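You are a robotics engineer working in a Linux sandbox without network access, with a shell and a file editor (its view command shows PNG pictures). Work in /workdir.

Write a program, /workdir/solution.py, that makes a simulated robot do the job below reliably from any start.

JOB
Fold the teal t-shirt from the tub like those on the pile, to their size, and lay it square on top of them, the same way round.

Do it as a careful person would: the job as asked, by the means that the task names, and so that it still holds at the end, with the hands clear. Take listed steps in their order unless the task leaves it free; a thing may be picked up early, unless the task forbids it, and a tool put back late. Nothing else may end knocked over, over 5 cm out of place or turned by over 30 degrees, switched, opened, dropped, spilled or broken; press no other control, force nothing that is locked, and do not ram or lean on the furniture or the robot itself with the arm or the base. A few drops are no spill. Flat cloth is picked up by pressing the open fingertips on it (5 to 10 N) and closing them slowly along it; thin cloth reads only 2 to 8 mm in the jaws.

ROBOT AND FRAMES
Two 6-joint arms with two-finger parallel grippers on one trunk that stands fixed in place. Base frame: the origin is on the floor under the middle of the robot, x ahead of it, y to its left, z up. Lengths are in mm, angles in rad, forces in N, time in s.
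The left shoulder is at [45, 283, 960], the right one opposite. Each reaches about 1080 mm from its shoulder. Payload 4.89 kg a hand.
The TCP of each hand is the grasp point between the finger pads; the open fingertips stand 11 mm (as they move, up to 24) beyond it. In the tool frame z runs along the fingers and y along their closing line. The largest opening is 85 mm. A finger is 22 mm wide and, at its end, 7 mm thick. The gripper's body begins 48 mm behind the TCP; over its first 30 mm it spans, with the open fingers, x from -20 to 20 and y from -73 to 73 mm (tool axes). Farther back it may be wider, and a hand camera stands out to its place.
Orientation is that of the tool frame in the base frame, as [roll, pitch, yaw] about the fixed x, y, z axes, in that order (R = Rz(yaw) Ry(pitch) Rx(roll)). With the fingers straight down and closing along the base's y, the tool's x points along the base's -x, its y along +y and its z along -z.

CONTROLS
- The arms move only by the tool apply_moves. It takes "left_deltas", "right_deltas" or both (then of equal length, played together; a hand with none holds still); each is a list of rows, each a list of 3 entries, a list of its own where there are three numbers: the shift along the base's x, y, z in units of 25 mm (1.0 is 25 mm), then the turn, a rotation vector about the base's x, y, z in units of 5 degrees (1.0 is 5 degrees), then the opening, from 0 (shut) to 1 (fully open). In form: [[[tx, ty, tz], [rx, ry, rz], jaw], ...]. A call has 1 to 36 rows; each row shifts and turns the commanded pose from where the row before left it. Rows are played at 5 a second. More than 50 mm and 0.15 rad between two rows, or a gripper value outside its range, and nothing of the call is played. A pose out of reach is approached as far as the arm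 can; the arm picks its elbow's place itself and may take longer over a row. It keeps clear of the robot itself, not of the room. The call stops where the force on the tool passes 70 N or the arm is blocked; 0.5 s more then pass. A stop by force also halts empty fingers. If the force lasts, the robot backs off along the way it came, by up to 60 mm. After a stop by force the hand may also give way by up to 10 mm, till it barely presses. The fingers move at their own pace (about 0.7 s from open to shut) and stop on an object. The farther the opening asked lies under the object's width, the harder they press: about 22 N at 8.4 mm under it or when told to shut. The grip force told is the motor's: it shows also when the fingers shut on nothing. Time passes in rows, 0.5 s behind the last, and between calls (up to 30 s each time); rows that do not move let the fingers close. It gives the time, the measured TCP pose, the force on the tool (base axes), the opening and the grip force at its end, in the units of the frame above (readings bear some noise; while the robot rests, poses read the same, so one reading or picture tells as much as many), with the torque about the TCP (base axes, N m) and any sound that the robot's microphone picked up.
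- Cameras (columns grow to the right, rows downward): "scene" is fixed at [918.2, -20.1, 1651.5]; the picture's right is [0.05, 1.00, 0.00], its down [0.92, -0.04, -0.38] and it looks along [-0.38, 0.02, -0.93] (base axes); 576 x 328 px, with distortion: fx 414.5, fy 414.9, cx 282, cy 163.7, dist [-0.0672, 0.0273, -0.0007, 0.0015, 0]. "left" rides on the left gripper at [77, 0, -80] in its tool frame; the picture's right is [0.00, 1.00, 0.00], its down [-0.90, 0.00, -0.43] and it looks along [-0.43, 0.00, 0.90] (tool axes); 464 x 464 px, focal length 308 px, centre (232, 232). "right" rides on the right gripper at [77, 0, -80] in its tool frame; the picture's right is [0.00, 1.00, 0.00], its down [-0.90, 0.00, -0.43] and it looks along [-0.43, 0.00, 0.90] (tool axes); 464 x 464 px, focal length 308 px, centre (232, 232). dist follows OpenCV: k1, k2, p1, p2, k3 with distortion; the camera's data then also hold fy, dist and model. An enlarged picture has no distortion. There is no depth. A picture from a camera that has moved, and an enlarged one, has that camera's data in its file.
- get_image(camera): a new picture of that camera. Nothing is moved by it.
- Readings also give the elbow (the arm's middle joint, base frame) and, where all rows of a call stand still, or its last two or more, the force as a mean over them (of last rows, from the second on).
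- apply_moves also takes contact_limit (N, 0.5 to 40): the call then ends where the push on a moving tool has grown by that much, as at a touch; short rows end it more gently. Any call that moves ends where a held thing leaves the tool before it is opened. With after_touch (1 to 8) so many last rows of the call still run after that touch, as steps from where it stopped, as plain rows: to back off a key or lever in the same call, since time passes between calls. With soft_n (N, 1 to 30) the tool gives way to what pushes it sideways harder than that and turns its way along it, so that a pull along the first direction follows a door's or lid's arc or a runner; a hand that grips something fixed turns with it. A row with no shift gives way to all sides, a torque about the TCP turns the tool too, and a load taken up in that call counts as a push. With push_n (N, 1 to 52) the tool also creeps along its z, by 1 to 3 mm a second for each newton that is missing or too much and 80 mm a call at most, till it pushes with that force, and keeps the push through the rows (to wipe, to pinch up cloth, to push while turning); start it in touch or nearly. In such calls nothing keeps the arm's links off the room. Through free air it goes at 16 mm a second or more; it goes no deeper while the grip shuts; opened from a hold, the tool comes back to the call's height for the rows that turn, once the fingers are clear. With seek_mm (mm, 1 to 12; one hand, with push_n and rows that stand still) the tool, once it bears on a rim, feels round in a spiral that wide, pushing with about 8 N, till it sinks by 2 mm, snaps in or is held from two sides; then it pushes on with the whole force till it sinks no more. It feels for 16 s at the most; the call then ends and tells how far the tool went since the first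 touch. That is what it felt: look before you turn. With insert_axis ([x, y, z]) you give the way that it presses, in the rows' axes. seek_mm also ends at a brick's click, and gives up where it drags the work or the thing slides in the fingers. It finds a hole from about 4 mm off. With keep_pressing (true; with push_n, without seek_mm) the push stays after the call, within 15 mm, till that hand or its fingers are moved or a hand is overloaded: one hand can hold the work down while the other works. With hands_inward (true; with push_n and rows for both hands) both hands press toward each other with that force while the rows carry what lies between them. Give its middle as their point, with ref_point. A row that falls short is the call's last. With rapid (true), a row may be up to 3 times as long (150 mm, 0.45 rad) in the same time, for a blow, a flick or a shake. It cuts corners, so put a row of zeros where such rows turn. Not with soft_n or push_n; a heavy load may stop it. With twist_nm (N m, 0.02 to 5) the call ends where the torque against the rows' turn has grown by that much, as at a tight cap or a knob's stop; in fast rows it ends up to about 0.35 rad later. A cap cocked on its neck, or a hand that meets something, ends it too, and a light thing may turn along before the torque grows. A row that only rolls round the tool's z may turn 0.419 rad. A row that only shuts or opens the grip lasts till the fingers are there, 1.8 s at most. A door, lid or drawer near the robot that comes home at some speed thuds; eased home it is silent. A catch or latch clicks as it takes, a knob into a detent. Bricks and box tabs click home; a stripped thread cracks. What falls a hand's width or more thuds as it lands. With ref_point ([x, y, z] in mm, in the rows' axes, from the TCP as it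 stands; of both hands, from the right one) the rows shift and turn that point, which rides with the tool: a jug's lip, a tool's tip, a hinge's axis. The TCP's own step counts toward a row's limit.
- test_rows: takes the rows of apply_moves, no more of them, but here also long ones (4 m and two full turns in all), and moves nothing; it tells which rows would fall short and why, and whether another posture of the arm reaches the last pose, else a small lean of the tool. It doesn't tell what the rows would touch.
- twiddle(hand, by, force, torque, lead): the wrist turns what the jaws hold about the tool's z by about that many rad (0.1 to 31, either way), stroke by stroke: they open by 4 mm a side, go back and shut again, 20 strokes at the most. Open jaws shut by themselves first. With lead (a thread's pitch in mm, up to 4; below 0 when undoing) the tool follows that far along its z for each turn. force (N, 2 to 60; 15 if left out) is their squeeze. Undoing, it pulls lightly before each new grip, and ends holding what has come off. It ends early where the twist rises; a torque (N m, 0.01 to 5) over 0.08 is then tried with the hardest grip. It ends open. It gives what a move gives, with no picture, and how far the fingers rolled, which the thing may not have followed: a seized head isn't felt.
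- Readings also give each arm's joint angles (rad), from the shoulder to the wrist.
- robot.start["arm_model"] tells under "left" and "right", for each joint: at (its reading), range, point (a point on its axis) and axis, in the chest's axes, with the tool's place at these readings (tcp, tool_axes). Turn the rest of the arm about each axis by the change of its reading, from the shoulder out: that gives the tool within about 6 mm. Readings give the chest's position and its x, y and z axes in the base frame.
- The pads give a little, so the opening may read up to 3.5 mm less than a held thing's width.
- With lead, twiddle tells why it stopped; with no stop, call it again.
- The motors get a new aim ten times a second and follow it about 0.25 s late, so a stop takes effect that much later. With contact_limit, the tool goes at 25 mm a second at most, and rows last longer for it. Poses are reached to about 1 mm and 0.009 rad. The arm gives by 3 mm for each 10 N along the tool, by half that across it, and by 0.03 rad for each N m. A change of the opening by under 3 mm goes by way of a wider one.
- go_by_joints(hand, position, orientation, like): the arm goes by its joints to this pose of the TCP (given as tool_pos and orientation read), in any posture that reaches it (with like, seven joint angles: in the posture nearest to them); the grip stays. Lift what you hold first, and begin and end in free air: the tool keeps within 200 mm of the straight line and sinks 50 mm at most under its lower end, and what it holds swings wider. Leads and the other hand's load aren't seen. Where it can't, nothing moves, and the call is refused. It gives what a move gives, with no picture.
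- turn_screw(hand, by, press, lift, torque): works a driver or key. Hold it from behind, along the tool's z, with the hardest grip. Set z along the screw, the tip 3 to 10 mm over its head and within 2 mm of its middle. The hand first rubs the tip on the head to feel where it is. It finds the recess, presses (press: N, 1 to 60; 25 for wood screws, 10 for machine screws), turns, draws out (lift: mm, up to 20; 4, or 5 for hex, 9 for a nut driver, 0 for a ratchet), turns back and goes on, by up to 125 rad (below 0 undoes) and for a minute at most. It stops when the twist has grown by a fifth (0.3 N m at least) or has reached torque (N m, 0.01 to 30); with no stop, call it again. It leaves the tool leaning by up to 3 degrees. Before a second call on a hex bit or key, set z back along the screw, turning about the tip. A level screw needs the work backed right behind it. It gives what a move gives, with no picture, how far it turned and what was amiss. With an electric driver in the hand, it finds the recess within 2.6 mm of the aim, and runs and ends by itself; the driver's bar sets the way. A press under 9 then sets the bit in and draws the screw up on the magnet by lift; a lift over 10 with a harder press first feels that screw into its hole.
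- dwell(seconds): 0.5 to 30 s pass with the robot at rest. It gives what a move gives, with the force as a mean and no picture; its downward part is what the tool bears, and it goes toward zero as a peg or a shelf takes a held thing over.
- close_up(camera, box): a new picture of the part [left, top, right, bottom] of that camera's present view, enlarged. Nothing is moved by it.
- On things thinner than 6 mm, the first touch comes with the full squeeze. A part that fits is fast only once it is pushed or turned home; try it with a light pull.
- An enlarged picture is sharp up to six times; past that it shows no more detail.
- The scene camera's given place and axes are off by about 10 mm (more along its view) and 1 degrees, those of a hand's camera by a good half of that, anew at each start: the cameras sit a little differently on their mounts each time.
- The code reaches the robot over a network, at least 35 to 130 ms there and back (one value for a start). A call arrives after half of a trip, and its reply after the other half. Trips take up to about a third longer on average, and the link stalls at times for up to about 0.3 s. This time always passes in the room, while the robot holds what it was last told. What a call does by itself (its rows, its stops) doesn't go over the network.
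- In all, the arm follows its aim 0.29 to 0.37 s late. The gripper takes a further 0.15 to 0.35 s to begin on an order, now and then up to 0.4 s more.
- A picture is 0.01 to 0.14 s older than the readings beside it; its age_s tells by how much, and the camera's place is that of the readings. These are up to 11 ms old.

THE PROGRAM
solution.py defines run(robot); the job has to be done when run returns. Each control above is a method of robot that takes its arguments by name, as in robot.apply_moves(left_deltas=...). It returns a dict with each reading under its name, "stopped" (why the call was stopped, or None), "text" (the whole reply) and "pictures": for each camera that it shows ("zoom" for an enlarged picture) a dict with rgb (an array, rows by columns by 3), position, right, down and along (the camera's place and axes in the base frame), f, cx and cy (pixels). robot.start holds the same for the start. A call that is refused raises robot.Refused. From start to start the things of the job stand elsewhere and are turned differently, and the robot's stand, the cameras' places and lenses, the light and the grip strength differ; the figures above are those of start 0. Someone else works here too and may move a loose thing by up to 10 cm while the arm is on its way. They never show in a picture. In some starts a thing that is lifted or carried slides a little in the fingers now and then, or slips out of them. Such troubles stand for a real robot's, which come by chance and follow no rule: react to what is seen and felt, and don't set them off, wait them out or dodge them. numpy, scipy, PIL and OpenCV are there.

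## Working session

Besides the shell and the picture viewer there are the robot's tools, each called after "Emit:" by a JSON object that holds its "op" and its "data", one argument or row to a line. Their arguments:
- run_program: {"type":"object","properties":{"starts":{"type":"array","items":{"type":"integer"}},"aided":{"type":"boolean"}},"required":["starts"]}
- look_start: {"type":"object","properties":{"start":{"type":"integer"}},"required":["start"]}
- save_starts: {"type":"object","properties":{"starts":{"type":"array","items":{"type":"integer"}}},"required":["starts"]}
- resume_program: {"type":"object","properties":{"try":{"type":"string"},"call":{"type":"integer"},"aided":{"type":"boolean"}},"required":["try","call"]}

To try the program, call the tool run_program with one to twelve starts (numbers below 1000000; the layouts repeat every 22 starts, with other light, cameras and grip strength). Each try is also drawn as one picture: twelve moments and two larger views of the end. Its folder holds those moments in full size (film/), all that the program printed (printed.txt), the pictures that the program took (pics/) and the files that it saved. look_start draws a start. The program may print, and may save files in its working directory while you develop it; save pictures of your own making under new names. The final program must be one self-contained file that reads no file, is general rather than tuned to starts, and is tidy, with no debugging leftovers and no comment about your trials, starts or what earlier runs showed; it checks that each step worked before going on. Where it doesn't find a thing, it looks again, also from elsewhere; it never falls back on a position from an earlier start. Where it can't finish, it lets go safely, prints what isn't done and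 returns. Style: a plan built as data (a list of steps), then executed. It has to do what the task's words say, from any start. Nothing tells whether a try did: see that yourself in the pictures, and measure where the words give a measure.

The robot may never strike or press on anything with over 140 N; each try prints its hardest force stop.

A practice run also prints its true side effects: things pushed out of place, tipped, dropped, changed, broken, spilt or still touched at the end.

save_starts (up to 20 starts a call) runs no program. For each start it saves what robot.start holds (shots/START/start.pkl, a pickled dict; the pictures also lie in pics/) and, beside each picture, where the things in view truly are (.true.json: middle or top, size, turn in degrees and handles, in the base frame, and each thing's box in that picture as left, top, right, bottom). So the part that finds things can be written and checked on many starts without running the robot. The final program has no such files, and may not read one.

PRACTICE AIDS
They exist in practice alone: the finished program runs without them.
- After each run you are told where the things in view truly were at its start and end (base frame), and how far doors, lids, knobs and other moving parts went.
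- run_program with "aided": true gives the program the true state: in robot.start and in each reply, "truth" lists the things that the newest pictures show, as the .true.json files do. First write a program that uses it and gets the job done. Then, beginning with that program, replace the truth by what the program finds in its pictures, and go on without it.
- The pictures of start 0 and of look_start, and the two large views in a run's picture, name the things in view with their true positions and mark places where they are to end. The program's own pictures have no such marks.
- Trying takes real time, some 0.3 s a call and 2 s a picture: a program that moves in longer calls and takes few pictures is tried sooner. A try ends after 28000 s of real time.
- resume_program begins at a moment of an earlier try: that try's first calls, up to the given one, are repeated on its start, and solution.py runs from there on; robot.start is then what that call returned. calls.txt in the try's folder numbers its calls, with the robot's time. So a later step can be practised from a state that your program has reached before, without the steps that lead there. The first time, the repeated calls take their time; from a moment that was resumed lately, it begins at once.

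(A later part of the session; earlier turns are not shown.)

```bash
cd /workdir; cat src/d_cloth.py
```

```text
BODY_WIDTH, BODY_LENGTH = 345.0, 468.0      # a flat t-shirt, at the hem and from the hem to the collar


class Cloth:
    """The teal shirt as one view shows it."""

    def __init__(self, view, near, z):
        self.chart = chart = Chart(near - 480, near + 480, z, 2)
        rgb, sees = chart.draw(view)
        teal = opened(is_teal(rgb) & sees, 1)
        self.mask = largest(closed(teal, 4))
        self.area = chart.area(self.mask)
        self.found = self.area > 6000
        if self.found:
            self.outline = chart.outline(self.mask)
            self.points = chart.xy[::2, ::2][self.mask[::2, ::2]]
            self.middle = self.points.mean(axis=0)
            white = rgb[..., [0, 2]].min(axis=-1) > 0.95 * np.median(rgb[teal & self.mask, 1])
            self.printed = chart.xy[white & ~teal & closed(self.mask, 22)]
            self.red = chart.area(opened(is_red(rgb) & sees & ~self.mask, 1))

    def tip(self, end, depth=30.0):
        """Where to pinch the tip of the cloth at a point of its outline, and the yaw to do it with."""
        distance = np.linalg.norm(self.points - end, axis=1)
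        return self.points[distance < depth].mean(axis=0), bearing(self.points[distance < 2 * depth].mean(axis=0) - end)

    def bulk(self, end):
        """How much cloth lies round a point of the outline: little at a sharp tip."""
        return (np.linalg.norm(self.points - end, axis=1) < 60).sum()

    def end_toward(self, way):
        return self.outline[np.argmax(self.outline @ way)]

    def end_of(self, line, inset):
        """The point of a line that lies so far inside the outline, where the line leaves the cloth."""
        along, across = line.local(self.points).T
        on = along[abs(across) < 7]
        if len(on) < 20:
            raise Trouble("the shirt does not lie as expected")
        return line.point(on.max() + 2 - inset)


def line_through(points, way):
    """The line that fits points, running about along way, and how far they stray from it."""
    if len(points) < 10:
        raise Trouble("an edge of the shirt was not found")
    dx, dy, x, y = cv2.fitLine(points.astype(np.float32), cv2.DIST_HUBER, 3, 0.01, 0.01).ravel()
    line = Box((x, y), np.array([dx, dy]) * np.sign(way @ (dx, dy)))
    return line, np.percentile(abs(line.local(points)[:, 1]), 92)


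def lower_body(cloth, way):
    """How well the cloth's end behind way fills a hem's width, and the frame of that end."""
    along, across = Box(cloth.middle, way).local(cloth.points).T
    hem = np.percentile(along, 0.7) - 2
    lower = along < hem + 190
    right, left = np.percentile(across[lower], [0.7, 99.3]) + [-2, 2]
    misfit = max(0, abs((left - right) / BODY_WIDTH - 0.96) - 0.07)
    frame = Box(Box(cloth.middle, way).point(hem, (left + right) / 2), way, along.max() + 2 - hem, left - right)
    return lower.sum() * 16 / (190 * (left - right)) - misfit, frame


class Body:
    """The shirt, found by its square lower end. frame starts at the hem and runs to the collar;
    a side is 1 for the frame's left and -1 for its right."""

    def __init__(self, cloth, ways=heading(np.arange(0, 360, 3))):
        self.fill, self.frame = max((lower_body(cloth, way) for way in ways), key=lambda found: found[0])
        self.cloth = cloth
        self.along, self.across = self.frame.local(cloth.outline).T

    def corner(self, side):
        return self.cloth.outline[np.argmax(np.where(self.along < 130, side * self.across - self.along, -np.inf))]

    def cuff(self, side):
        upper = self.along > self.frame.length / 2
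        return self.cloth.outline[np.argmax(np.where(upper, side * self.across + 0.3 * self.along, -np.inf))]

    def sleeve(self, side):
        """How far a cuff stands out beyond the body."""
        return side * self.frame.local(self.cuff(side))[1] - self.frame.width / 2

    def edge(self, side, upto=200):
        picked = (self.along > 40) & (self.along < upto) & (side * self.across > 0)
        return line_through(self.cloth.outline[picked], self.frame.way)

    def bluntness(self, side):
        """How far a corner of the hem falls short of a square one."""
        return np.linalg.norm(self.corner(side) - self.frame.point(0, side * self.frame.width / 2))

    def is_square(self):
        """Whether the lower body lies open, with straight sides and both of its corners."""
        return (self.fill > 0.96 and self.frame.length > 290 and self.frame.width > 300
                and all(self.bluntness(side) < 48 and self.edge(side)[1] < 7 for side in (1, -1)))

    def is_known(self):
        """Whether the outline is near enough to a shirt's to tell its corners and cuffs."""
        return self.is_square() or (self.fill > 0.9 and self.frame.length > 290 and self.frame.width > 280
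                                    and all(self.bluntness(side) < 60 and self.sleeve(side) > 0 for side in (1, -1)))

    def is_flat(self):
        sleeves = sorted(self.sleeve(side) for side in (1, -1))
        return self.is_square() and self.frame.length > 430 and self.cloth.area > 140000 and sleeves[0] > 15 and sleeves[1] > 60

    def face_up(self):
        """Whether the print is up. A yoke that has fallen over the body shows the other face."""
        shown = len(self.cloth.printed)
        if self.is_square() and self.frame.length < 350 and shown < 12:
            return True
        return shown > 700

    def centre_line(self):
        """The line from the middle of the hem to the middle of the collar."""
        hem = (self.corner(1) + self.corner(-1)) / 2
        collar = self.across[self.along > self.frame.length - 24]
        return Box(hem, self.frame.point(self.frame.length, (collar.min() + collar.max()) / 2) - hem)
```

```bash
cd /workdir; sed -n 1,420p src/e_job.py
```

```text
# ---------------------------------------------------------------- routes for held cloth

def carried(spots, stations):
    """Takes the hands along as one. A station: their middle, their turn so far, their height, their lean."""
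    middle = np.mean([p[:2] for p in spots.values()], axis=0)
    return {h: [pose(Box(xy, heading(turn)).point(*(p[:2] - middle)), z, p[3] + turn, lean) for xy, turn, z, lean in stations]
            for h, p in spots.items()}


def joined(*routes):
    return {h: [p for route in routes for p in np.atleast_2d(route[h])] for h in routes[0]}


def hung_and_laid(spots, z, end, way, depth):
    """Lifts an edge till the cloth hangs so deep, and lays the cloth out along way and toward
    the robot, so that the middle between the hands comes down at end."""
    middle = (spots[LEFT][:2] + spots[RIGHT][:2]) / 2
    turn = nearest_turn(bearing(way) - 90 - bearing(spots[LEFT] - spots[RIGHT]), 0)
    start = end - (depth + 20) * way
    return carried(spots, [(middle, 0, z + 0.7 * depth, (0, 0)), ((middle + start) / 2, turn / 2, z + depth + 35, (0, 0)),
                           (start, turn, z + depth + 25, (0, 0)), (end - (depth / 2 + 25) * way, turn, z + depth / 2 + 10, -15 * way),
                           (end - 35 * way, turn, z + 40, -28 * way), (end, turn, z + 17, -30 * way)])


def turned_over(spot, way, radius, z, drop, lean=28):
    """Takes held cloth along way over a crease that lies radius ahead."""
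    return [pose(spot[:2] + way * radius * share, z + max(drop, radius * height), spot[3], way * lean * tilt)
            for share, height, tilt in ((0.4, 0.62, 0.35), (1, 0.82, 0), (1.55, 0.62, -0.55), (2, 0, -1))]


def on_an_arc(box, goal):
    """The places of a box that slides to a goal, turning evenly."""
    turn, chord = nearest_turn(bearing(goal.way) - bearing(box.way), 0), goal.middle - box.middle
    return [Box(box.middle + t * chord - np.radians(turn) * t * (1 - t) / 2 * left_of(chord),
                heading(bearing(box.way) + t * turn), box.length, box.width) for t in np.linspace(0, 1, 7)]


def misfit(box, goal):
    """How far a box lies from a goal, and by how many degrees it is turned."""
    return np.linalg.norm(box.middle - goal.middle), abs(nearest_turn(bearing(box.way) - bearing(goal.way), 0))


# ---------------------------------------------------------------- the job

SURVEY = [((620, 0), -90), ((620, 650), -90), ((560, 400), 0), ((620, 300), 90), ((620, 1000), 90)]
SURVEY_LEVEL, SURVEY_HEIGHT = 750.0, 650.0
WORK_BEARING = -5.0         # the shirt is laid along this line, which both arms can follow
OPEN_TIPS = 13.0            # how far the open fingertips stand behind the shut ones
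TAKE_UP = 12.0              # how far a pinch and the bend of a fold draw a crease inward
HEM_TUCK = 18.0             # the hem is turned in so much further than the chest, or its flaps spring open


class Job:
    def __init__(self, robot):
        self.robot, self.arms = robot, Arms(robot)
        self.mounts = {LEFT: np.zeros(6), RIGHT: np.zeros(6)}
        self.holding = set()
        self.tub_home = self.pile_home = None
        self.stacked = False
        self.standby = pose((430, min(self.arms.at(RIGHT)[1], -330)), 1100, 0)

    # ------------------------------------------------------------ looking

    def go(self, paths, pace=CARRY, **options):
        stopped = self.arms.move(paths, pace, **options)
        if stopped and "contact_limit" not in options:
            raise Trouble(stopped)
        for hand in self.holding:
            if self.arms.width(hand) < 0.9:
                raise Trouble(f"the {hand} hand lost the cloth")

    def look(self, xy, z, height, yaw, hand=LEFT):
        """Takes a picture from above a point, with the right hand out of the way if it is free."""
        paths = {hand: [look_pose(hand, xy, z, height, yaw)]}
        if hand == LEFT and RIGHT not in self.holding:
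            paths[RIGHT] = [self.standby]
        self.go(paths, BRISK, jaw={hand: 1.0})
        return View(self.robot.get_image(camera=hand)["pictures"][hand], self.mounts[hand])

    def see_shirt(self, near=None, thickness=4.0, height=620.0, yaw=WORK_BEARING, hand=LEFT):
        near = self.work.point(-60) if near is None else near
        z = self.table.z + thickness
        cloth = Cloth(self.look(near, z, height, yaw, hand), near, z)
        if not cloth.found:
            raise Trouble("the shirt is not in view")
        return cloth

    def survey(self):
        arms = self.arms
        self.go({RIGHT: [self.standby], LEFT: [pose(arms.at(LEFT), 1180, 0)]}, BRISK, jaw={LEFT: 1, RIGHT: 1})
        views = [self.look(xy, SURVEY_LEVEL, SURVEY_HEIGHT, yaw) for xy, yaw in SURVEY]
        table = Table(views, calibrate(views, self.mounts[LEFT]))
        self.work = Box((max(table.low[0] + 270, 520, 520 + 0.2 * table.low[1]), table.low[1] + 275), heading(WORK_BEARING))
        self.standby = pose((430, table.low[1] - 260), table.z + 340, 30)
        near = table.places["pile"]
        close = [self.look(near, table.z + 40, 400, bearing(outward(LEFT, near)) + turn) for turn in (75, -75)]
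        points = calibrate(views + close, self.mounts[LEFT])
        self.table = table = Table(views, points)
        above = points[(np.linalg.norm(points[:, :2] - near, axis=1) < 90) & (points[:, 2] > table.z + 5), 2]
        if len(above) < 8:
            raise Trouble("the pile's height was not found")
        self.pile_z = np.median(above)
        self.pile = find_pile(close[-1], near, self.pile_z)
        arms.floor, arms.wall, arms.blocks["pile"] = table.z, table.high[0], (self.pile, self.pile_z)
        self.length, self.width = self.pile.length + 9, self.pile.width
        between = (table.places["shirt"] + table.places["tub"]) / 2
        others = [self.look(between, table.z, 450, yaw, RIGHT) for yaw in (100, -10)]
        calibrate(views + others, self.mounts[RIGHT])

    def feel_table(self):
        """Touches a bare spot, since the hands and the cameras differ a little about heights."""
        table = self.table
        bare = table.chart.xy[ndimage.binary_erosion(table.bare, disc(22)) & table.holds(table.chart.xy, 110)]
        xy = bare[np.argmin(np.linalg.norm(bare - self.work.point(0, 200), axis=1))]
        spot = pose(xy, table.z - OPEN_TIPS, bearing(outward(LEFT, xy)))
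        self.go({LEFT: [raised(spot, 200), raised(spot, 45)], RIGHT: [self.standby]}, BRISK, jaw={LEFT: 1.0})
        touched = self.arms.move({LEFT: [raised(spot, -20)]}, GENTLE, exact=True, contact_limit=3)
        felt = self.arms.at(LEFT)[2] + OPEN_TIPS
        self.go({LEFT: [raised(spot, 170)]}, BRISK)
        if not touched or abs(felt - table.z) > 19:
            raise Trouble("the table was not felt where it was seen")
        self.z = self.arms.floor = felt
        self.pile_top = felt + self.pile_z - table.z + 5

    # ------------------------------------------------------------ the tub

    def see_tub(self, near, turn):
        view = self.look(near, self.table.z + TUB_HEIGHT, 420, bearing(outward(LEFT, near)))
        tub = find_tub(self.table, view, near, heading(turn))
        if tub.width > tub.length:
            tub = Box(tub.middle, heading(nearest_turn(bearing(tub.way) + 90, turn, 180)), tub.width, tub.length)
        return tub, Cloth(view, near, self.table.z + 20)

    def slide_tub(self, tub, cloth, routes):
        """Takes the tub by a long wall and slides it along the handiest route of middles and bearings."""
        z, options = self.z + TUB_HEIGHT - 44, []
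        for route in routes:
            boxes = [tub] + [Box(middle, heading(turn), tub.length, tub.width) for middle, turn in route]
            turns = [bearing(b.way) for b in boxes]
            yaw = wrist_yaw(LEFT, route[0][0], (turns[0] + turns[-1]) / 2, 180) - (turns[0] + turns[-1]) / 2
            for along, across in product((0, -45, 45), (tub.width / 2 - 3, 3 - tub.width / 2)):
                path = [pose(b.point(along, across), z, yaw + turn) for b, turn in zip(boxes, turns)]
                stretch = Posture(LEFT, path).stretch
                spare = min(0.97 - stretch.max(), stretch.min() - 0.24, 0.02)
                crowded = cloth.found and np.linalg.norm(cloth.points - path[0][:2], axis=1).min() < 55
                cost = crowded - spare + abs(along) * 1e-4 + abs(turns[-1] - turns[0]) * 1e-5 + path[-1][0] * 1e-5
                options.append((cost, path, boxes[-1]))
        _, path, end = min(options, key=lambda o: o[0])
        self.arms.blocks.pop("tub", None)
        self.go({LEFT: [raised(path[0], 120), raised(path[0], 55)]}, BRISK, jaw={LEFT: 0.55})
        self.go({LEFT: path[:1]}, GENTLE, exact=True, contact_limit=8)
        self.arms.set_jaws({LEFT: 0})
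        self.go({LEFT: path[1:]}, 40, exact=True)
        self.go({LEFT: [raised(self.arms.at(LEFT), 100)]}, release={LEFT: 0.4})
        self.arms.blocks["tub"] = end, self.z + TUB_HEIGHT
        return bearing(end.way)

    def park_tub(self):
        table = self.table
        self.tub_home, cloth = self.see_tub(table.places["tub"], 0)
        tub = self.tub_home
        x = min(table.high[0] - tub.width / 2 - 25, 910 + tub.width / 2)
        beside = table.chart.xy[table.taken & (table.chart.xy[..., 0] > x - tub.width / 2 - 20)][:, 1]
        y = min(table.low[1] + 750, *beside[beside > table.low[1] + 450]) - tub.length / 2 - 30
        self.tub_bend, self.tub_park = np.array([tub.middle[0] + 80, y - 50]), np.array([x, y])
        routes = [[(self.tub_bend, turn / 2), (self.tub_park - (60, 0), turn), (self.tub_park, turn)] for turn in (-90, 90)]
        self.tub_turn = self.slide_tub(tub, cloth, routes)

    def return_tub(self):
        tub, cloth = self.see_tub(self.tub_park, self.tub_turn)
        self.slide_tub(tub, cloth, [[(self.tub_park - (60, 0), self.tub_turn), (self.tub_bend, self.tub_turn / 2),
                                     (self.tub_home.middle, bearing(self.tub_home.way))]])

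    # ------------------------------------------------------------ the pile

    def see_top(self):
        """The teal shirt on the pile, and its box."""
        near = self.pile.middle
        cloth = self.see_shirt(near, self.pile_z - self.table.z + 12, 430, bearing(outward(LEFT, near)))
        return cloth, box_round(cloth.outline, self.pile.way)

    def see_pile(self):
        near = self.pile.middle
        if self.stacked:
            top = self.see_top()[1]
            self.pile = Box(top.middle, top.way, self.pile.length, self.pile.width)
        else:
            self.pile = find_pile(self.look(near, self.pile_z, 430, bearing(outward(LEFT, near))), near, self.pile_z)
        self.arms.blocks["pile"] = self.pile, self.pile_top

    def slide_pile(self, goal):
        """Pushes the pile to a goal with the open fingers, upright and low against one of its sides."""
        arms, boxes, options = self.arms, on_an_arc(self.pile, goal), []
        side = -np.sign(self.pile.local(goal.middle)[1])
        top = self.pile_top - 13 + 12 * self.stacked
        leans = np.radians(np.arange(3, -32, -3))
        for half in (-90, 90):
            turn = bearing(boxes[3].way)
            yaw, path, cost = wrist_yaw(LEFT, boxes[3].middle, turn + half) - turn, [], 0.0
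            for box in boxes:
                arms.blocks["pile"] = box, top
                poses = [pose(box.point(0, side * (box.width / 2 + 8 + 40 * max(0, -np.sin(lean)))),
                              self.z + 4 - OPEN_TIPS * np.cos(lean) + 11 * abs(np.sin(lean)), bearing(box.way) + yaw,
                              -side * np.degrees(lean) * left_of(box.way)) for lean in leans]
                costs = arms.strain(arms.paired({LEFT: poses})) - leans
                path.append(poses[costs.argmin()])
                cost += costs.min() + abs(Posture(LEFT, path[-1]).twist[0]) / 1000
            options.append((cost, path))
        path = min(options, key=lambda o: o[0])[1]
        first, last = [np.r_[side * 32 * left_of(box.way), 0, 0, 0, 0] for box in (boxes[0], goal)]
        arms.blocks["pile"] = self.pile, top
        self.go({LEFT: [raised(path[0] + first, 190), raised(path[0] + first, 85)]}, BRISK, jaw={LEFT: 1.0})
        stopped = arms.move({LEFT: [path[0] + first]}, GENTLE, exact=True, contact_limit=4)
        stopped = stopped or arms.move({LEFT: path}, GENTLE, exact=True, contact_limit=15)
        self.pile = min(boxes, key=lambda box: np.linalg.norm(box.point(0, side * box.width / 2) - arms.at(LEFT)[:2]))
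        self.go({LEFT: [raised(arms.at(LEFT) + last, 4), raised(arms.at(LEFT) + last, 150)]}, exact=True)
        self.see_pile()

    def fetch_pile(self):
        """Brings the pile to where both hands reach it, beside the folded shirt."""
        self.see_pile()
        pile, outline = self.pile, self.cloth.outline
        self.pile_home = self.pile_home or pile
        x = max(self.table.low[0] + 150, 440)
        for y in np.arange(max(400, outline[:, 1].mean()), pile.middle[1] - 40, 10):
            square = 2 * (bearing(np.array([x, y]) - pile.middle) + 90) - bearing(pile.way)
            station = Box((x, y), heading(np.clip(-12, square - 20, square + 20)), pile.length, pile.width)
            if station.distance(outline).min() > 22:
                self.slide_pile(station)
                if misfit(self.pile, station)[0] > 60:
                    raise Trouble("the pile would not slide")
                return

    def return_pile(self):
        if self.pile_home is None:
            return
        self.slide_pile(self.pile_home)
        off, turned = misfit(self.pile, self.pile_home)
        if off > 35 or turned > 15:
            raise Trouble("the pile is not back in its place")

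    # ------------------------------------------------------------ handling cloth

    def spot(self, xy, yaw, lean=(0.0, 0.0)):
        return pose(xy, self.z, yaw, lean)

    def pinch(self, routes, opening=0.5):
        """Pinches the cloth at the start of the handiest route and gives the rest of that route."""
        arms, route = self.arms, self.arms.plan(routes)
        self.go({h: [raised(path[0], 140), raised(path[0], 55)] for h, path in route.items()}, BRISK,
                jaw={h: opening for h in route})
        empty = list(route)
        for attempt in range(3):
            above = {h: [route[h][0] - np.r_[9 * tool_turn(route[h][0]).apply(UP), 0, 0, 0]] for h in empty}
            self.go(above, exact=True, release={h: min(1.0, opening + 0.12 * attempt) for h in empty if attempt})
            jaws = [arms.jaw[empty[0]]] + list(np.linspace(arms.jaw[empty[0]], 0, 5)) + [0]
            arms.play({h: [STILL + [float(j)] for j in jaws] for h in empty}, push_n=7 + attempt)
            empty = [h for h in empty if arms.width(h) < 1.7]
            if not empty:
                self.holding |= set(route)
                return {h: path[1:] for h, path in route.items()}
        raise Trouble(f"the {empty[0]} hand pinched no cloth")

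    def let_go(self, away=(0.0, 0.0), hands=HANDS):
        """Opens the hands and draws them off the cloth, first along it and then up."""
        hands = [h for h in hands if h in self.holding]
        self.holding -= set(hands)
        aside = {h: self.arms.at(h) + np.r_[away, 6, 0, 0, 0] for h in hands}
        self.go({h: [p, raised(p, 110)] for h, p in aside.items()}, release={h: 0.4 for h in hands})

    def work_cloth(self, routes, away, pace=40):
        self.go(self.pinch(routes), pace)
        self.let_go(away)

    def trail(self):
        """Lets the shirt hang from the left hand and draws it out along the table; gives the line."""
        z = self.z
        start = np.array([max(self.table.low[0] + 230, 500), self.table.low[1] + 100])
        end = start + (110, 530)
        yaw = wrist_yaw(LEFT, end, bearing(end - start), 180)
        self.go({LEFT: [raised(self.arms.at(LEFT), 200), pose(start, z + 530, yaw),
                        pose(start + 0.95 * (end - start), z + 50, yaw), pose(end, z + 14, yaw)]})
        return start, end

    def pinch_tips(self, cloth, ends):
        self.pinch([{h: [self.spot(*cloth.tip(end))] for h, end in ends.items()}])

    def spread(self, depth, shift=0.0, ahead=None):
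        """Lifts the shirt with both hands, pulls the held edge straight and lays the shirt out away
        from the robot. A hand that is ahead goes further, to draw out a sleeve."""
        arms, work, z = self.arms, self.work, self.z
        spots = {h: arms.at(h) for h in HANDS}
        span = np.linalg.norm((spots[LEFT] - spots[RIGHT])[:2]) - 38
        yaws = {h: nearest_turn(WORK_BEARING + 90, p[3].clip(-120, 120), 180) for h, p in spots.items()}

        def hold(along, height, lead=0.0):
            return {h: pose(work.point(along + lead * (h == ahead), shift + s * span / 2 + max(0, span / 2 - 215)),
                            z + height, yaws[h], -s * (25 + height / 30) * left_of(work.way)) for h, s in SIDE.items()}

        last = min(215, depth - 210)
        first = last - depth - 25
        start = hold(first, depth + 25)
        turn = nearest_turn(WORK_BEARING + 90 - bearing(spots[LEFT] - spots[RIGHT]), 0)
        middle = (spots[LEFT] + spots[RIGHT])[:2] / 2
        lift = carried(spots, [((middle + work.point(first, shift)) / 2, turn / 2, z + 90 + depth / 2, (0, 0))])
        for h in HANDS:
            lift[h][0][3:] = (spots[h] + start[h])[3:] / 2
        self.go({h: [raised(spots[h], 150), lift[h][0], start[h]] for h in HANDS})
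        reach = (min(520, span + 190) - span) / 2
        self.go({h: [arms.at(h) + np.r_[s * reach * left_of(work.way), 0, 0, 0, 0]] for h, s in SIDE.items()}, 12, contact_limit=3)
        span = np.linalg.norm((arms.at(LEFT) - arms.at(RIGHT))[:3]) - 14
        self.go(joined(hold(first + 20, depth + 5), hold(last - 30, 55, 10), hold(last, 14, 30)))
        self.let_go()

    # ------------------------------------------------------------ unfolding

    def shake_out(self):
        """Hangs the shirt by its lowest tip twice over and lays it out between the last two tips."""
        cloth = self.see_shirt(self.table.places["shirt"], height=480)
        self.pinch_tips(cloth, {LEFT: cloth.end_toward(heading(-150))})
        start, end = self.trail()
        self.let_go()
        cloth = self.see_shirt((start + end) / 2)
        self.pinch_tips(cloth, {LEFT: cloth.end_toward(start - end)})
        start, end = self.trail()
        cloth = self.see_shirt(end + unit(start - end) * 440, height=430, yaw=bearing(end - start), hand=RIGHT)
        self.pinch_tips(cloth, {RIGHT: cloth.end_toward(start - end)})
        self.spread(380)

    def lay_by_a_side(self, body):
        """Lays the shirt out again by the hem corner and the cuff of one side, face down if the arms
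        allow. Where no sides can be told, it goes by the nearest tip and the corner farthest from it."""
        cloth, work, known = body.cloth, self.work, body.is_known()
        if known:
            sides = [(body.corner(side), body.cuff(side), body.sleeve(side) < 30) for side in (1, -1)]
        else:
            tip = cloth.end_toward(-work.way)
            far = [cloth.end_toward(work.way / 2 + side * left_of(work.way)) for side in (1, -1)]
            sides = [(max(far, key=lambda end: np.linalg.norm(end - tip) - cloth.bulk(end) / 3), tip, False)]
        holds = []
        for hem, cuff, hidden in sides:
            for ends, ahead in (({RIGHT: hem, LEFT: cuff}, LEFT), ({RIGHT: cuff, LEFT: hem}, RIGHT)):
                line = ends[LEFT] - ends[RIGHT]
                turn = abs(nearest_turn(WORK_BEARING + 90 - bearing(line), 0))
                same_face = left_of(line) @ (cloth.middle - ends[RIGHT]) > 0
                reach = np.linalg.norm(ends[RIGHT] - ARM_FOOT[RIGHT][:2])
                holds.append((2 * (turn > 125 or reach > 1050) + (same_face == body.face_up()) + hidden / 2 + reach / 1e4, ends, ahead))
        _, ends, ahead = min(holds, key=lambda hold: hold[0])
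        span = np.linalg.norm(ends[LEFT] - ends[RIGHT])
        if span < 200:
            raise Trouble("the shirt lies in a heap")
        self.pinch_tips(cloth, ends)
        if span > 440 and not known:
            self.spread(380)
        else:
            self.spread(455, -10 if known and ahead == LEFT else 65, ahead if known else None)

    def lay_flat(self):
        """Gets the shirt to lie flat and face down, with its collar to the left or the right."""
        for attempt in range(6):
            self.body = body = Body(self.see_shirt())
            if body.is_flat() and not body.face_up() and abs(body.frame.way[1]) > 0.85:
                self.collar = int(np.sign(body.frame.way[1]))
                return
            if attempt >= (5 if body.is_known() else 3):
                break
            self.lay_by_a_side(body)
        raise Trouble("the shirt will not lie flat")

    # ------------------------------------------------------------ folding

    def fold_in(self, side):
        """Turns a side of the shirt in toward its centre line, by the hem corner and the cuff."""
        body, line, route = self.body, self.line, {}
        inward = -side * left_of(line.way)
        for hand, end, tuck in zip((RIGHT, LEFT)[::self.collar], (body.corner(side), body.cuff(side)), (HEM_TUCK, 0)):
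            xy, yaw = body.cloth.tip(end)
            radius = max(40, side * line.local(xy)[1] - self.width / 2 - TAKE_UP + tuck)
            first, last, drop = 15, 28, 18
            if tuck and FOLD == 1:
                yaw, first, drop = bearing(line.way), 0, 12
            if tuck and FOLD == 2:
                yaw, first, last, drop = bearing(inward), 30, 50, 14
            spot = self.spot(xy, yaw, first * inward)
            route[hand] = [spot] + turned_over(spot, inward, radius, self.z, drop, last)
        self.work_cloth([route], (30, 55, 40)[FOLD] * inward, 32)
        self.cloth = self.see_shirt(thickness=6)
        self.body = Body(self.cloth, [line.way])

    def fold_far_side(self):
        self.line = line = self.body.centre_line()
        near = self.collar
        before = line.local(self.body.edge(near)[0].middle)[1]
        self.fold_in(-near)
        self.line = Box(line.point(0, line.local(self.body.edge(near)[0].middle)[1] - before), line.way)
        if self.body.edge(-near, 380)[1] > 22 or abs(self.body.frame.width - (BODY_WIDTH + self.width) / 2) > 60:
            raise Trouble("the far side did not fold straight")

    def fold_near_side(self):
        self.fold_in(self.collar)
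        self.strip = strip = box_round(self.cloth.outline, np.array([0.0, 1.0]))
        if abs(strip.width / self.width - 1) > 0.25 or strip.distance(self.cloth.outline).max() > 60:
            raise Trouble("the near side did not fold straight")

    def fold_in_half(self):
        """Draws the strip taut by its right end and lays that end on the other."""
        cloth, strip, way = self.cloth, self.strip, self.strip.way
        along, across = strip.local(cloth.outline).T
        left_end = strip.point(along.max())[1]
        pull = left_end - max(self.table.low[1] + 265, min(left_end - 70, 330)) + max(0, BODY_LENGTH - np.ptp(along))
        flap = BODY_LENGTH - self.length if self.collar == 1 else self.length
        crease = along.min() + flap - TAKE_UP / 2
        sides = [side * (side * across[along < along.min() + 70]).max() - side * 24 for side in (1, -1)]
        corners = [self.spot(cloth.end_of(Box(strip.point(0, side), -way), 18), bearing(way) + HALF_YAW) for side in sides]
        paths = []
        for spot in corners:
            drawn = pose(spot[:2] - pull * way, self.z + 30, spot[3], 20 * way)
            paths.append([spot, drawn] + turned_over(drawn, way, crease - strip.local(spot[:2])[0], self.z, 26))
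```

```bash
cd /workdir; sed -n 420,470p src/e_job.py; echo ------; cat src/f_plan.py; echo ------; cat src/dev.py; echo ------; cat src/x_main.py; echo -----; cat dry.py; echo ----; cat fake.py
```

```text
            paths.append([spot, drawn] + turned_over(drawn, way, crease - strip.local(spot[:2])[0], self.z, 26))
        self.work_cloth([dict(zip(hands, paths)) for hands in (HANDS, HANDS[::-1])], 30 * way, 36)
        self.see_packet(strip.point(crease - pull + self.length / 2), way)

    def see_packet(self, near, way):
        self.cloth = self.see_shirt(near, 14, 450)
        self.packet = packet = box_round(self.cloth.outline, way)
        if abs(packet.length / self.length - 1) > 0.3 or abs(packet.width / self.width - 1) > 0.3:
            raise Trouble("the folded shirt has not the pile's size")

    # ------------------------------------------------------------ stacking

    def lay_on_pile(self, z):
        """Lifts the folded shirt by the corners of its fold and lays it on the pile, print up."""
        cloth, packet, pile = self.cloth, self.packet, self.pile
        hands = HANDS if len(cloth.printed) > 250 else HANDS[::-1]
        spots = {h: pose(cloth.end_of(Box(packet.point(0, side * (packet.width / 2 - 26)), -packet.way), EDGE_INSET), z, bearing(packet.way) + 90)
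                 for h, side in zip(hands, (1, -1))}
        end = pile.point(EDGE_INSET + 3 - packet.length / 2)
        self.work_cloth([joined(spots, hung_and_laid(spots, self.pile_top + 4, end, -pile.way, packet.length - EDGE_INSET))], -30 * pile.way, 32)
        self.cloth, self.packet = self.see_top()

    def stack(self):
        self.see_packet(self.packet.middle, self.packet.way)
        self.lay_on_pile(self.z)
        off, turned = misfit(self.packet, self.pile)
        if off > 70:
            raise Trouble("the shirt did not land on the pile")
        if off > REDO[0] or turned > REDO[1]:
            self.lay_on_pile(self.pile_top)
        self.stacked = True

    def stand_back(self):
        self.go({LEFT: [pose((450, self.work.middle[1] + 200), self.z + 350, 0)], RIGHT: [self.standby]}, BRISK)

    def recover(self):
        """Sets down and lets go whatever the hands hold, and lifts them clear."""
        arms, held = self.arms, [h for h in HANDS if arms_holds(self.arms, h)]
        self.holding.clear()
        if held:
            arms.move({h: [pose(arms.at(h), min(arms.at(h)[2], self.z + 120), arms.at(h)[3], arms.at(h)[4:])] for h in held})
        arms.set_jaws({h: max(0.5, arms.jaw[h]) for h in HANDS})
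        arms.move({h: [raised(arms.at(h), max(0, self.z + 250 - arms.at(h)[2]))] for h in HANDS})


def arms_holds(arms, hand):
    return arms.jaw[hand] == 0 and arms.width(hand) > 0.9


HALF_YAW, EDGE_INSET, REDO, FOLD = 90, 22, (15, 6), 0
------


# ---------------------------------------------------------------- the plan
# A step: what it does, how, and the step to go back to when it has not worked.

PLAN = [
    ("look over the table", Job.survey, Job.survey),
    ("feel the table", Job.feel_table, Job.survey),
    ("slide the tub aside", Job.park_tub, Job.park_tub),
    ("shake the shirt out", Job.shake_out, Job.shake_out),
    ("lay the shirt flat", Job.lay_flat, Job.shake_out),
    ("fold the far side in", Job.fold_far_side, Job.shake_out),
    ("fold the near side in", Job.fold_near_side, Job.shake_out),
    ("fold the shirt in half", Job.fold_in_half, Job.shake_out),
    ("bring the pile within reach", Job.fetch_pile, Job.fetch_pile),
    ("lay the shirt on the pile", Job.stack, Job.stack),
]
CLEARING_UP = [
    ("put the pile back", Job.return_pile, Job.return_pile),
    ("put the tub back", Job.return_tub, Job.return_tub),
    ("take the hands clear", Job.stand_back, Job.stand_back),
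]


def carry_out(job, steps, retries):
    """Runs the steps in order and gives the names of those that are not done."""
    actions, index = [action for _, action, _ in steps], 0
    while index < len(steps):
        name, action, fallback = steps[index]
        try:
            action(job)
            index += 1
        except (Trouble, job.robot.Refused) as trouble:
            print(f"Could not {name}: {trouble}")
            job.recover()
            if not retries:
                break
            retries, index = retries - 1, actions.index(fallback)
    return [name for name, _, _ in steps[index:]]


def run(robot):
    job = Job(robot)
    undone = carry_out(job, PLAN, RETRIES)
    for step in CLEARING_UP:
        undone += carry_out(job, [step], 1)
    print("Not done: " + "; ".join(undone) if undone else "The shirt lies folded on the pile.")


RETRIES = 8
------

# ---------------------------------------------------------------- development only
import time, pickle, traceback
T0=time.time()
def log(*a):
    with open('log.txt','a') as f: f.write(' '.join(map(str,a))+'\n')
class Spy:
    def __init__(s,robot):
        s.r=robot; s.start=robot.start; s.Refused=robot.Refused; s.n=0; s.truth=robot.start.get('truth')
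    def shirt(s):
        for t in s.truth or []:
            if 'teal' in t['name']: return t
    def tub(s):
        for t in s.truth or []:
            if 'tub' in t['name']: return t
    def pile(s): return [(t['name'][7:10],t['centre'],t.get('yaw'),t.get('size')) for t in s.truth or [] if 'folded' in t['name']]
    def sb(s):
        t=s.shirt()
        return '' if t is None else str((np.array(t['own_corners']+[t['neck']],int).tolist(),int(t['top_z']),t['lies_open'])).replace(' ','')
    def apply_moves(s,**kw):
        r=s.r.apply_moves(**kw); s.n+=1; s.truth=r.get('truth') or s.truth
        hs=[h for h in('left','right') if h+'_deltas' in kw]
        extra=[l[:150] for l in r['text'].split('\n')[1:] if ': [' not in l and '_width' not in l and 'grasp_f' not in l and not l.startswith('t: ')]
        log(f"#{s.n} t={r['t']} real={time.time()-T0:.0f} n={len(kw[hs[0]+'_deltas'])}",*[k for k in kw if 'deltas' not in k and k!='rapid'],*[f"{h[0]}={np.round(r[h+'_tool_pos']).astype(int).tolist()} F={np.round(r[h+'_force']).astype(int).tolist()} w={r[h+'_width']}".replace(', ',',') for h in hs],(r['stopped'] or '')[:60],*extra,s.sb())
        return r
    def get_image(s,camera):
        r=s.r.get_image(camera=camera); s.n+=1; s.truth=r.get('truth') or s.truth; log(f'#{s.n} pic {camera}'); return r
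    def close_up(s,camera,box):
        r=s.r.close_up(camera=camera,box=box); s.n+=1; s.truth=r.get('truth') or s.truth; log(f'#{s.n} zoom {camera}'); return r
POS={0: [589.8, 225.3, 1105.8], 1: [602.6, 201.7, 1040.3], 2: [536.4, 163.0, 1105.2], 3: [628.3, 174.5, 1070.3], 4: [594.2, 372.1, 1064.0], 5: [494.7, 430.7, 1089.5], 6: [622.2, 210.0, 1104.7], 7: [577.0, 420.2, 1087.1], 8: [570.7, 548.6, 1089.4], 9: [570.9, 311.9, 1012.9], 10: [639.9, 365.2, 1043.6], 11: [557.5, 318.2, 1062.0], 12: [488.9, 488.7, 1046.4], 13: [584.3, 327.6, 1095.8], 14: [506.2, 332.2, 1028.2], 15: [509.2, 234.2, 1095.6], 16: [652.2, 300.2, 1031.6], 17: [542.2, 142.6, 1069.4], 18: [511.4, 230.0, 1107.8], 19: [557.8, 54.7, 1069.7], 20: [532.6, 174.7, 1103.3], 21: [526.3, 323.5, 1019.4], 22: [673.8, 333.4, 1078.9], 23: [611.2, 199.0, 1024.4]}
def which(robot): return min(POS,key=lambda k:np.linalg.norm(np.array(POS[k])-robot.start['left_tool_pos']))
------

def print(*a): log('PRINT',*a)
def bx(b): return f"[{b.middle[0]:.0f},{b.middle[1]:.0f}] way {bearing(b.way):.1f} {b.length:.0f}x{b.width:.0f}"
def tell(b):
    try: st=[round(b.edge(s)[1]) for s in(1,-1)]
    except Exception: st=None
    log('BODY fill %.2f'%b.fill,bx(b.frame),'A',round(b.cloth.area/1e3),'blunt',[round(b.bluntness(s)) for s in(1,-1)],'stray',st,'slv',[round(b.sleeve(s)) for s in(1,-1)],'print',len(b.cloth.printed))
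def wrap(owner,name,before=None,after=None):
    f=getattr(owner,name) if owner else globals()[name]
    def g(*a,**k):
        if before: before(*a,**k)
        r=f(*a,**k)
        if after: after(r,*a,**k)
        return r
    setattr(owner,name,g) if owner else globals().__setitem__(name,g)
wrap(Body,'__init__',after=lambda r,b,*a:tell(b))
wrap(None,'box_round',after=lambda r,o,w:log('BOX',bx(r),'out',round(r.distance(o).max()),'extent',np.round(np.ptp(r.local(o),axis=0))))
wrap(Job,'see_top',after=lambda r,j:log('TOP local',np.round(j.pile.local(r[1].middle)),'turn',round(bearing(r[1].way)-bearing(j.pile.way),1),'red',r[0].red,'print',len(r[0].printed),j.robot.pile(),j.robot.shirt()))
wrap(Job,'see_pile',after=lambda r,j:log('PILE',bx(j.pile),j.robot.pile()))
wrap(Job,'feel_table',after=lambda r,j:log('TABLE',j.table.z,j.z,j.table.low,j.pile_top,j.length,j.width))
wrap(Job,'lay_by_a_side',before=lambda j,b:log('STAGE side',b.is_square(),b.is_known(),b.face_up()))
def keepview(r,j,*a,**k): j.view=r
wrap(Job,'look',after=keepview)
def zoom(j,xy,half=90):
    if not hasattr(j.robot.r,'close_up'): return
    u,v=np.clip(j.view.pixels(np.r_[xy,j.z+10]),half,464-half).astype(int).tolist(); j.robot.close_up('left',[u-half,v-half,u+half,v+half])
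def profile(c,line,at):
    al,ac=line.local(c.outline).T
    return ' '.join(f"{a}:{ac[abs(al-a)<4].min():.0f}/{ac[abs(al-a)<4].max():.0f}" for a in at if (abs(al-a)<4).any())
def after_fold(r,j,side):
    log('PROFILE',side,profile(j.cloth,j.line,(15,60,120,180,240,300,360,410))); zoom(j,j.line.point(235),125)
wrap(Job,'fold_in',before=lambda j,side:log('FLAT',profile(j.body.cloth,j.line,(15,60,120,180,240,300,360,410))),after=after_fold)
def after_packet(r,j,*a):
    log('PACKET',profile(j.cloth,j.packet,(-100,-70,-35,0,35,70,100))); zoom(j,j.packet.middle,120)
wrap(Job,'see_packet',after=after_packet)
wrap(Job,'see_top',after=lambda r,j:(log('TOPPROFILE',profile(r[0],r[1],(-100,-70,-35,0,35,70,100))),zoom(j,r[1].middle,125)))
_carry=carry_out
def carry_out(job,steps,retries):
    def staged(name,f):
        def g(j):
            log('STAGE',name,'t',j.arms.now['t'])
            if name.startswith('shake') and j.arms.now['t']>100: raise SystemExit
            f(j)
        return g
    w={f:staged(n,f) for n,f,_ in steps}
    return _carry(job,[(n,w[f],w[b]) for n,f,b in steps],retries)
_run=run
LIMIT=260
def run(robot):
    k=which(robot); log('START',k); variant(k)
    try: _run(Spy(robot))
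    except SystemExit: log('TIME LIMIT')
    except Exception: log(traceback.format_exc())
def variant(k):
    global HALF_YAW,EDGE_INSET,REDO,RETRIES,FOLD
    i=[0,1,3,5,7,8,9,12,13,19,20,21,k].index(k)
    HALF_YAW=(90,0)[i//3%2]; FOLD=i%3; REDO=(12,5); RETRIES=1
    log('VARIANT',HALF_YAW,FOLD)
-----
"""kinematic stand-in with drawn pictures, to catch slips of the pen and reach problems before a real try"""
import sys,os,importlib.util,numpy as np,pickle,json,glob,cv2,inspect
from scipy.spatial.transform import Rotation as Rot
import lib; from viz import loadpic
sp=importlib.util.spec_from_file_location('s','solution.py'); S=importlib.util.module_from_spec(sp); sp.loader.exec_module(S)
import t_opt
TB=pickle.load(open('tb.pkl','rb'))
H=[(0,172),(270,160),(262,192),(340,245),(425,135),(467,55),(452,0)]
TEE=np.array(H+[(a,-b) for a,b in H[::-1]],float)-(233,0)
def rect(l,w): return np.array([(-l,-w),(l,-w),(l,w),(-l,w)])/2
class Fake:
    class Refused(Exception): pass
    def __init__(s,k,script):
        s.k=k; s.script=script
        s.start=pickle.load(open(f'shots/{k}/start.pkl','rb')); s.st=dict(s.start); s.st['text']='t'; s.n=0; s.calls=0
        s.P=[loadpic(f) for f in sorted(glob.glob(f'keep/020_start{k}/pics/*.png')) if '000_' not in f][:9]
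        s.tub=S.Box(*TB[k]['tub'],240,190); s.shape=None; s.minsep=1e9
    def apply_moves(s,**kw):
        s.calls+=1; bad=set(); tr={}; LK={}; clr=99; wall=99
        for h in('left','right'):
            rows=kw.get(h+'_deltas')
            p=np.array(s.st[h+'_tool_pos'],float);R=Rot.from_euler('xyz',s.st[h+'_orientation']);m=3 if kw.get('rapid') else 1
            tr[h]=[p-R.apply([0,0,240])]
            LK[h]=[t_opt.links2(h,p,R.as_matrix())]
            if rows is None: continue
            assert 1<=len(rows)<=36; json.dumps(rows)
            if kw.get('contact_limit',9)<=3 and len(kw)>2: rows=rows[:len(rows)//3]
            q0=lib.ik(h,p,R.as_matrix()); tr[h]=[]; LK[h]=[]
            for d,w,j in rows:
                assert np.linalg.norm(d)*25<=50*m and np.radians(np.linalg.norm(w)*5)<=.15*m and 0<=j<=1,(d,w,j)
                p+=np.array(d)*25;R=Rot.from_rotvec(np.array(w)*5,degrees=True)*R; tr[h].append(p-R.apply([0,0,240]))
                r=lib.ik(h,p,R.as_matrix())
                LK[h].append(t_opt.links2(h,p,R.as_matrix())); wall=min(wall,TB[s.k]['high'][0]-(LK[h][-1][0][:,0]+LK[h][-1][1]).max())
                clr=min(clr,(p+R.apply([77,0,-85]))[2]-28-740,(p+R.apply([[a,b,-48] for a in(-20,20) for b in(-73,73)]))[:,2].min()-740)
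                if r is None: bad.add((h,'none')); continue
                q,st=r
                for nm,c in dict(stretch=st>.99,q4=q[3]>2.8,q5=not -1.1<q[4]<4.7,q6=not .3<q[5]<2.84,q7=abs(q[6])>3.0 or (q0 and abs(q[6]-q0[0][6])>2),q2=not -1.6<q[1]<1.9,low=p[2]<750,near=p[0]<230).items():
                    if c: bad.add((h,nm))
                q0=r
            if kw.get('push_n'): p[2]-=6
            s.st['stopped']=None
            if s.stage.startswith('feel') and 'contact_limit' in kw: p[2]=751; s.st['stopped']='touch'
            s.st[h+'_tool_pos']=p.tolist();s.st[h+'_orientation']=R.as_euler('xyz').tolist();s.st[h+'_width']=max(4,j*85);n=len(rows)
        sep=np.linalg.norm(np.array(tr['left'])-np.array(tr['right']),axis=1).min()
        g=min(t_opt.gap2(LK['left'][min(i,len(LK['left'])-1)],LK['right'][min(i,len(LK['right'])-1)]) for i in range(n))
        if g<35: bad.add(('gap',round(g)))
        if clr<15: bad.add(('table',round(clr)))
        if wall<50: bad.add(('wall',round(wall)))
        if bad: print(s.k,'call',s.calls,s.stage[:14],[f.function for f in inspect.stack()[1:8] if f.function not in('play','move','go','g','experiment','apply_moves','run','<module>')],bad,np.round(s.st['left_tool_pos']),np.round(s.st['right_tool_pos']))
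        s.st['t']=round(s.st['t']+n*.2+.7+(1.8 if kw.get('push_n') else 0),1); return dict(s.st)
    def get_image(s,camera):
        s.n+=1
        if s.n<=len(s.P): return {'pictures':{camera:s.P[s.n-1]}}
        p=np.array(s.st[camera+'_tool_pos']);R=Rot.from_euler('xyz',s.st[camera+'_orientation'])
        c=dict(position=p+R.apply([77,0,-80]),right=R.apply([0,1,0]),down=R.apply([-.903,0,-.429]),along=R.apply([-.429,0,.903]),f=308.2,cx=232.,cy=232.)
        im=np.zeros((464,464,3),np.uint8); im[:]=(160,128,88)
        for xy,z,col in s.script(s,[f for f in inspect.stack()[1:16]]):
            cv2.fillPoly(im,[(np.nan_to_num(lib.project(c,np.c_[xy,np.full(len(xy),z)]))*8).astype(np.int32)],col,cv2.LINE_AA,3)
        c['rgb']=im; return {'pictures':{camera:c}}
TEAL=(60,140,135)
def put(B,xy): return np.array([B.point(*q) for q in xy])
def script(s,stack):
    j=[f.frame.f_locals['self'] for f in stack if isinstance(f.frame.f_locals.get('self'),S.Job)][0]; W=j.work; T=j.table
    if any(f.function=='see_tub' for f in stack):
        if hasattr(j,'tub_park'): s.tub=S.Box(j.tub_park,(0,1),240,190)
        return [(put(s.tub,rect(240,190)),810,(230,230,230))]
    s.i+=1; L=S.left_of(W.way); st=s.stage; WH=(230,230,220); c=s.col; names=[f.function for f in stack]
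    line=S.Box((max(T.low[0]+230,500)+60,T.low[1]+385),(110,530)); lz=np.array([(-240,0),(-100,60),(245,10),(245,-10),(-100,-60)])
    def tee(way,mid,up,lo=-999,hi=999,top=999):
        F=S.Box(mid,way); t=TEE.copy(); t[:,1]=t[:,1].clip(lo,hi); t[:,0]=t[:,0].clip(None,top)
        return [(put(F,t),744,TEAL)]+[(put(S.Box(F.point(97),way),rect(60,60)),744,WH)]*up
    if 'see_top' in names: return [(put(S.Box(j.pile.point(9,-9),S.heading(S.bearing(j.pile.way)+3)),rect(235,208)),788,TEAL),(put(j.pile,rect(60,60)),788,WH)]
    if 'see_pile' in names: return [(put(j.pile,rect(227,202)),j.pile_z,(200,60,50)),(put(S.Box(j.pile.point(-50),j.pile.way),rect(60,60)),j.pile_z,WH)]
    if st.startswith('shake'): return [([put(S.Box(TB[s.k]['shirt'],(1,1)),rect(200,150)),put(line,lz),put(line,lz)][s.i-1],744,TEAL)]
    if st.startswith('lay the shirt flat'): return tee(W.way,W.point(45),0,top=125 if c==1 else 105)
    way=S.heading(-5+c*100); mid=W.point(5,35 if c==1 else -10)
    if st.startswith('side'): return tee(way,mid,0)
    if st.startswith('fold the far'): return tee(way,mid,0,*((-105,999) if c==1 else (-999,105)))
    if st.startswith('fold the near'): return tee(way,mid,0,-105,105)
    near=[f.frame.f_locals['near'] for f in stack if f.function=='see_packet'][0]; B=S.Box(near,j.strip.way)
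    return [(put(B,rect(238,208)),754,TEAL)]+[(put(B,rect(60,60)),754,WH)]*(c==-1)
if __name__=='__main__':
  import time
  if os.path.exists('log.txt'): os.remove('log.txt')
  lg=S.log
  for k in map(int,sys.argv[1:]):
    f=Fake(abs(k)%100,script); f.stage=''; f.col=1 if k<100 else -1; f.i=0
    def log(*a):
        t=' '.join(map(str,a)); lg(*a)
        if t.startswith('STAGE'): f.stage=t[6:]; f.i=0
        if t.startswith('PRINT'): print(k,t)
        if 'Traceback' in t: print(t[-500:])
    S.log=log
    pl=S.Arms.plan
    def plan(a,routes):
        t=time.time(); r=pl(a,routes); lg('plan %.1fs'%(time.time()-t),'strain',a.strain(a.paired(r)).round(0).tolist())
        for h,p in r.items(): lg('   ',h[0],*[str(np.round(q).astype(int).tolist()).replace(' ','') for q in p])
        return r
    S.Arms.plan=plan; t=time.time(); S.run(f); S.Arms.plan=pl; print(k,'t',f.st['t'],'pics',f.n,'cpu',round(time.time()-t))
----
"""kinematics-only stand-in for the robot, to catch slips of the pen before a real try"""
import pickle,json,numpy as np,sys
from scipy.spatial.transform import Rotation as Rot
class Fake:
    class Refused(Exception): pass
    def __init__(s,k):
        s.start=pickle.load(open(f'shots/{k}/start.pkl','rb')); s.start['truth']=json.load(open(f'shots/{k}/pics/000_scene.true.json'))['things']
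        s.st=dict(s.start); s.st['text']='t'
    def apply_moves(s,**kw):
        for h in('left','right'):
            rows=kw.get(h+'_deltas')
            if rows is None: continue
            assert 1<=len(rows)<=36
            p=np.array(s.st[h+'_tool_pos'],float);R=Rot.from_euler('xyz',s.st[h+'_orientation']);m=3 if kw.get('rapid') else 1
            for d,w,j in rows:
                assert np.linalg.norm(d)*25<=50*m and np.radians(np.linalg.norm(w)*5)<=.15*m and 0<=j<=1,(d,w,j)
                p+=np.array(d)*25;R=Rot.from_rotvec(np.array(w)*5,degrees=True)*R
            s.st[h+'_tool_pos']=p.tolist();s.st[h+'_orientation']=R.as_euler('xyz').tolist();s.st[h+'_width']=max(4,j*85);n=len(rows)
        s.st['t']=round(s.st['t']+n*.2+.6,1); return dict(s.st)
    def get_image(s,camera): return {'pictures':s.start['pictures']}
    def close_up(s,camera,box): return {'pictures':{'zoom':s.start['pictures'][camera]}}
```

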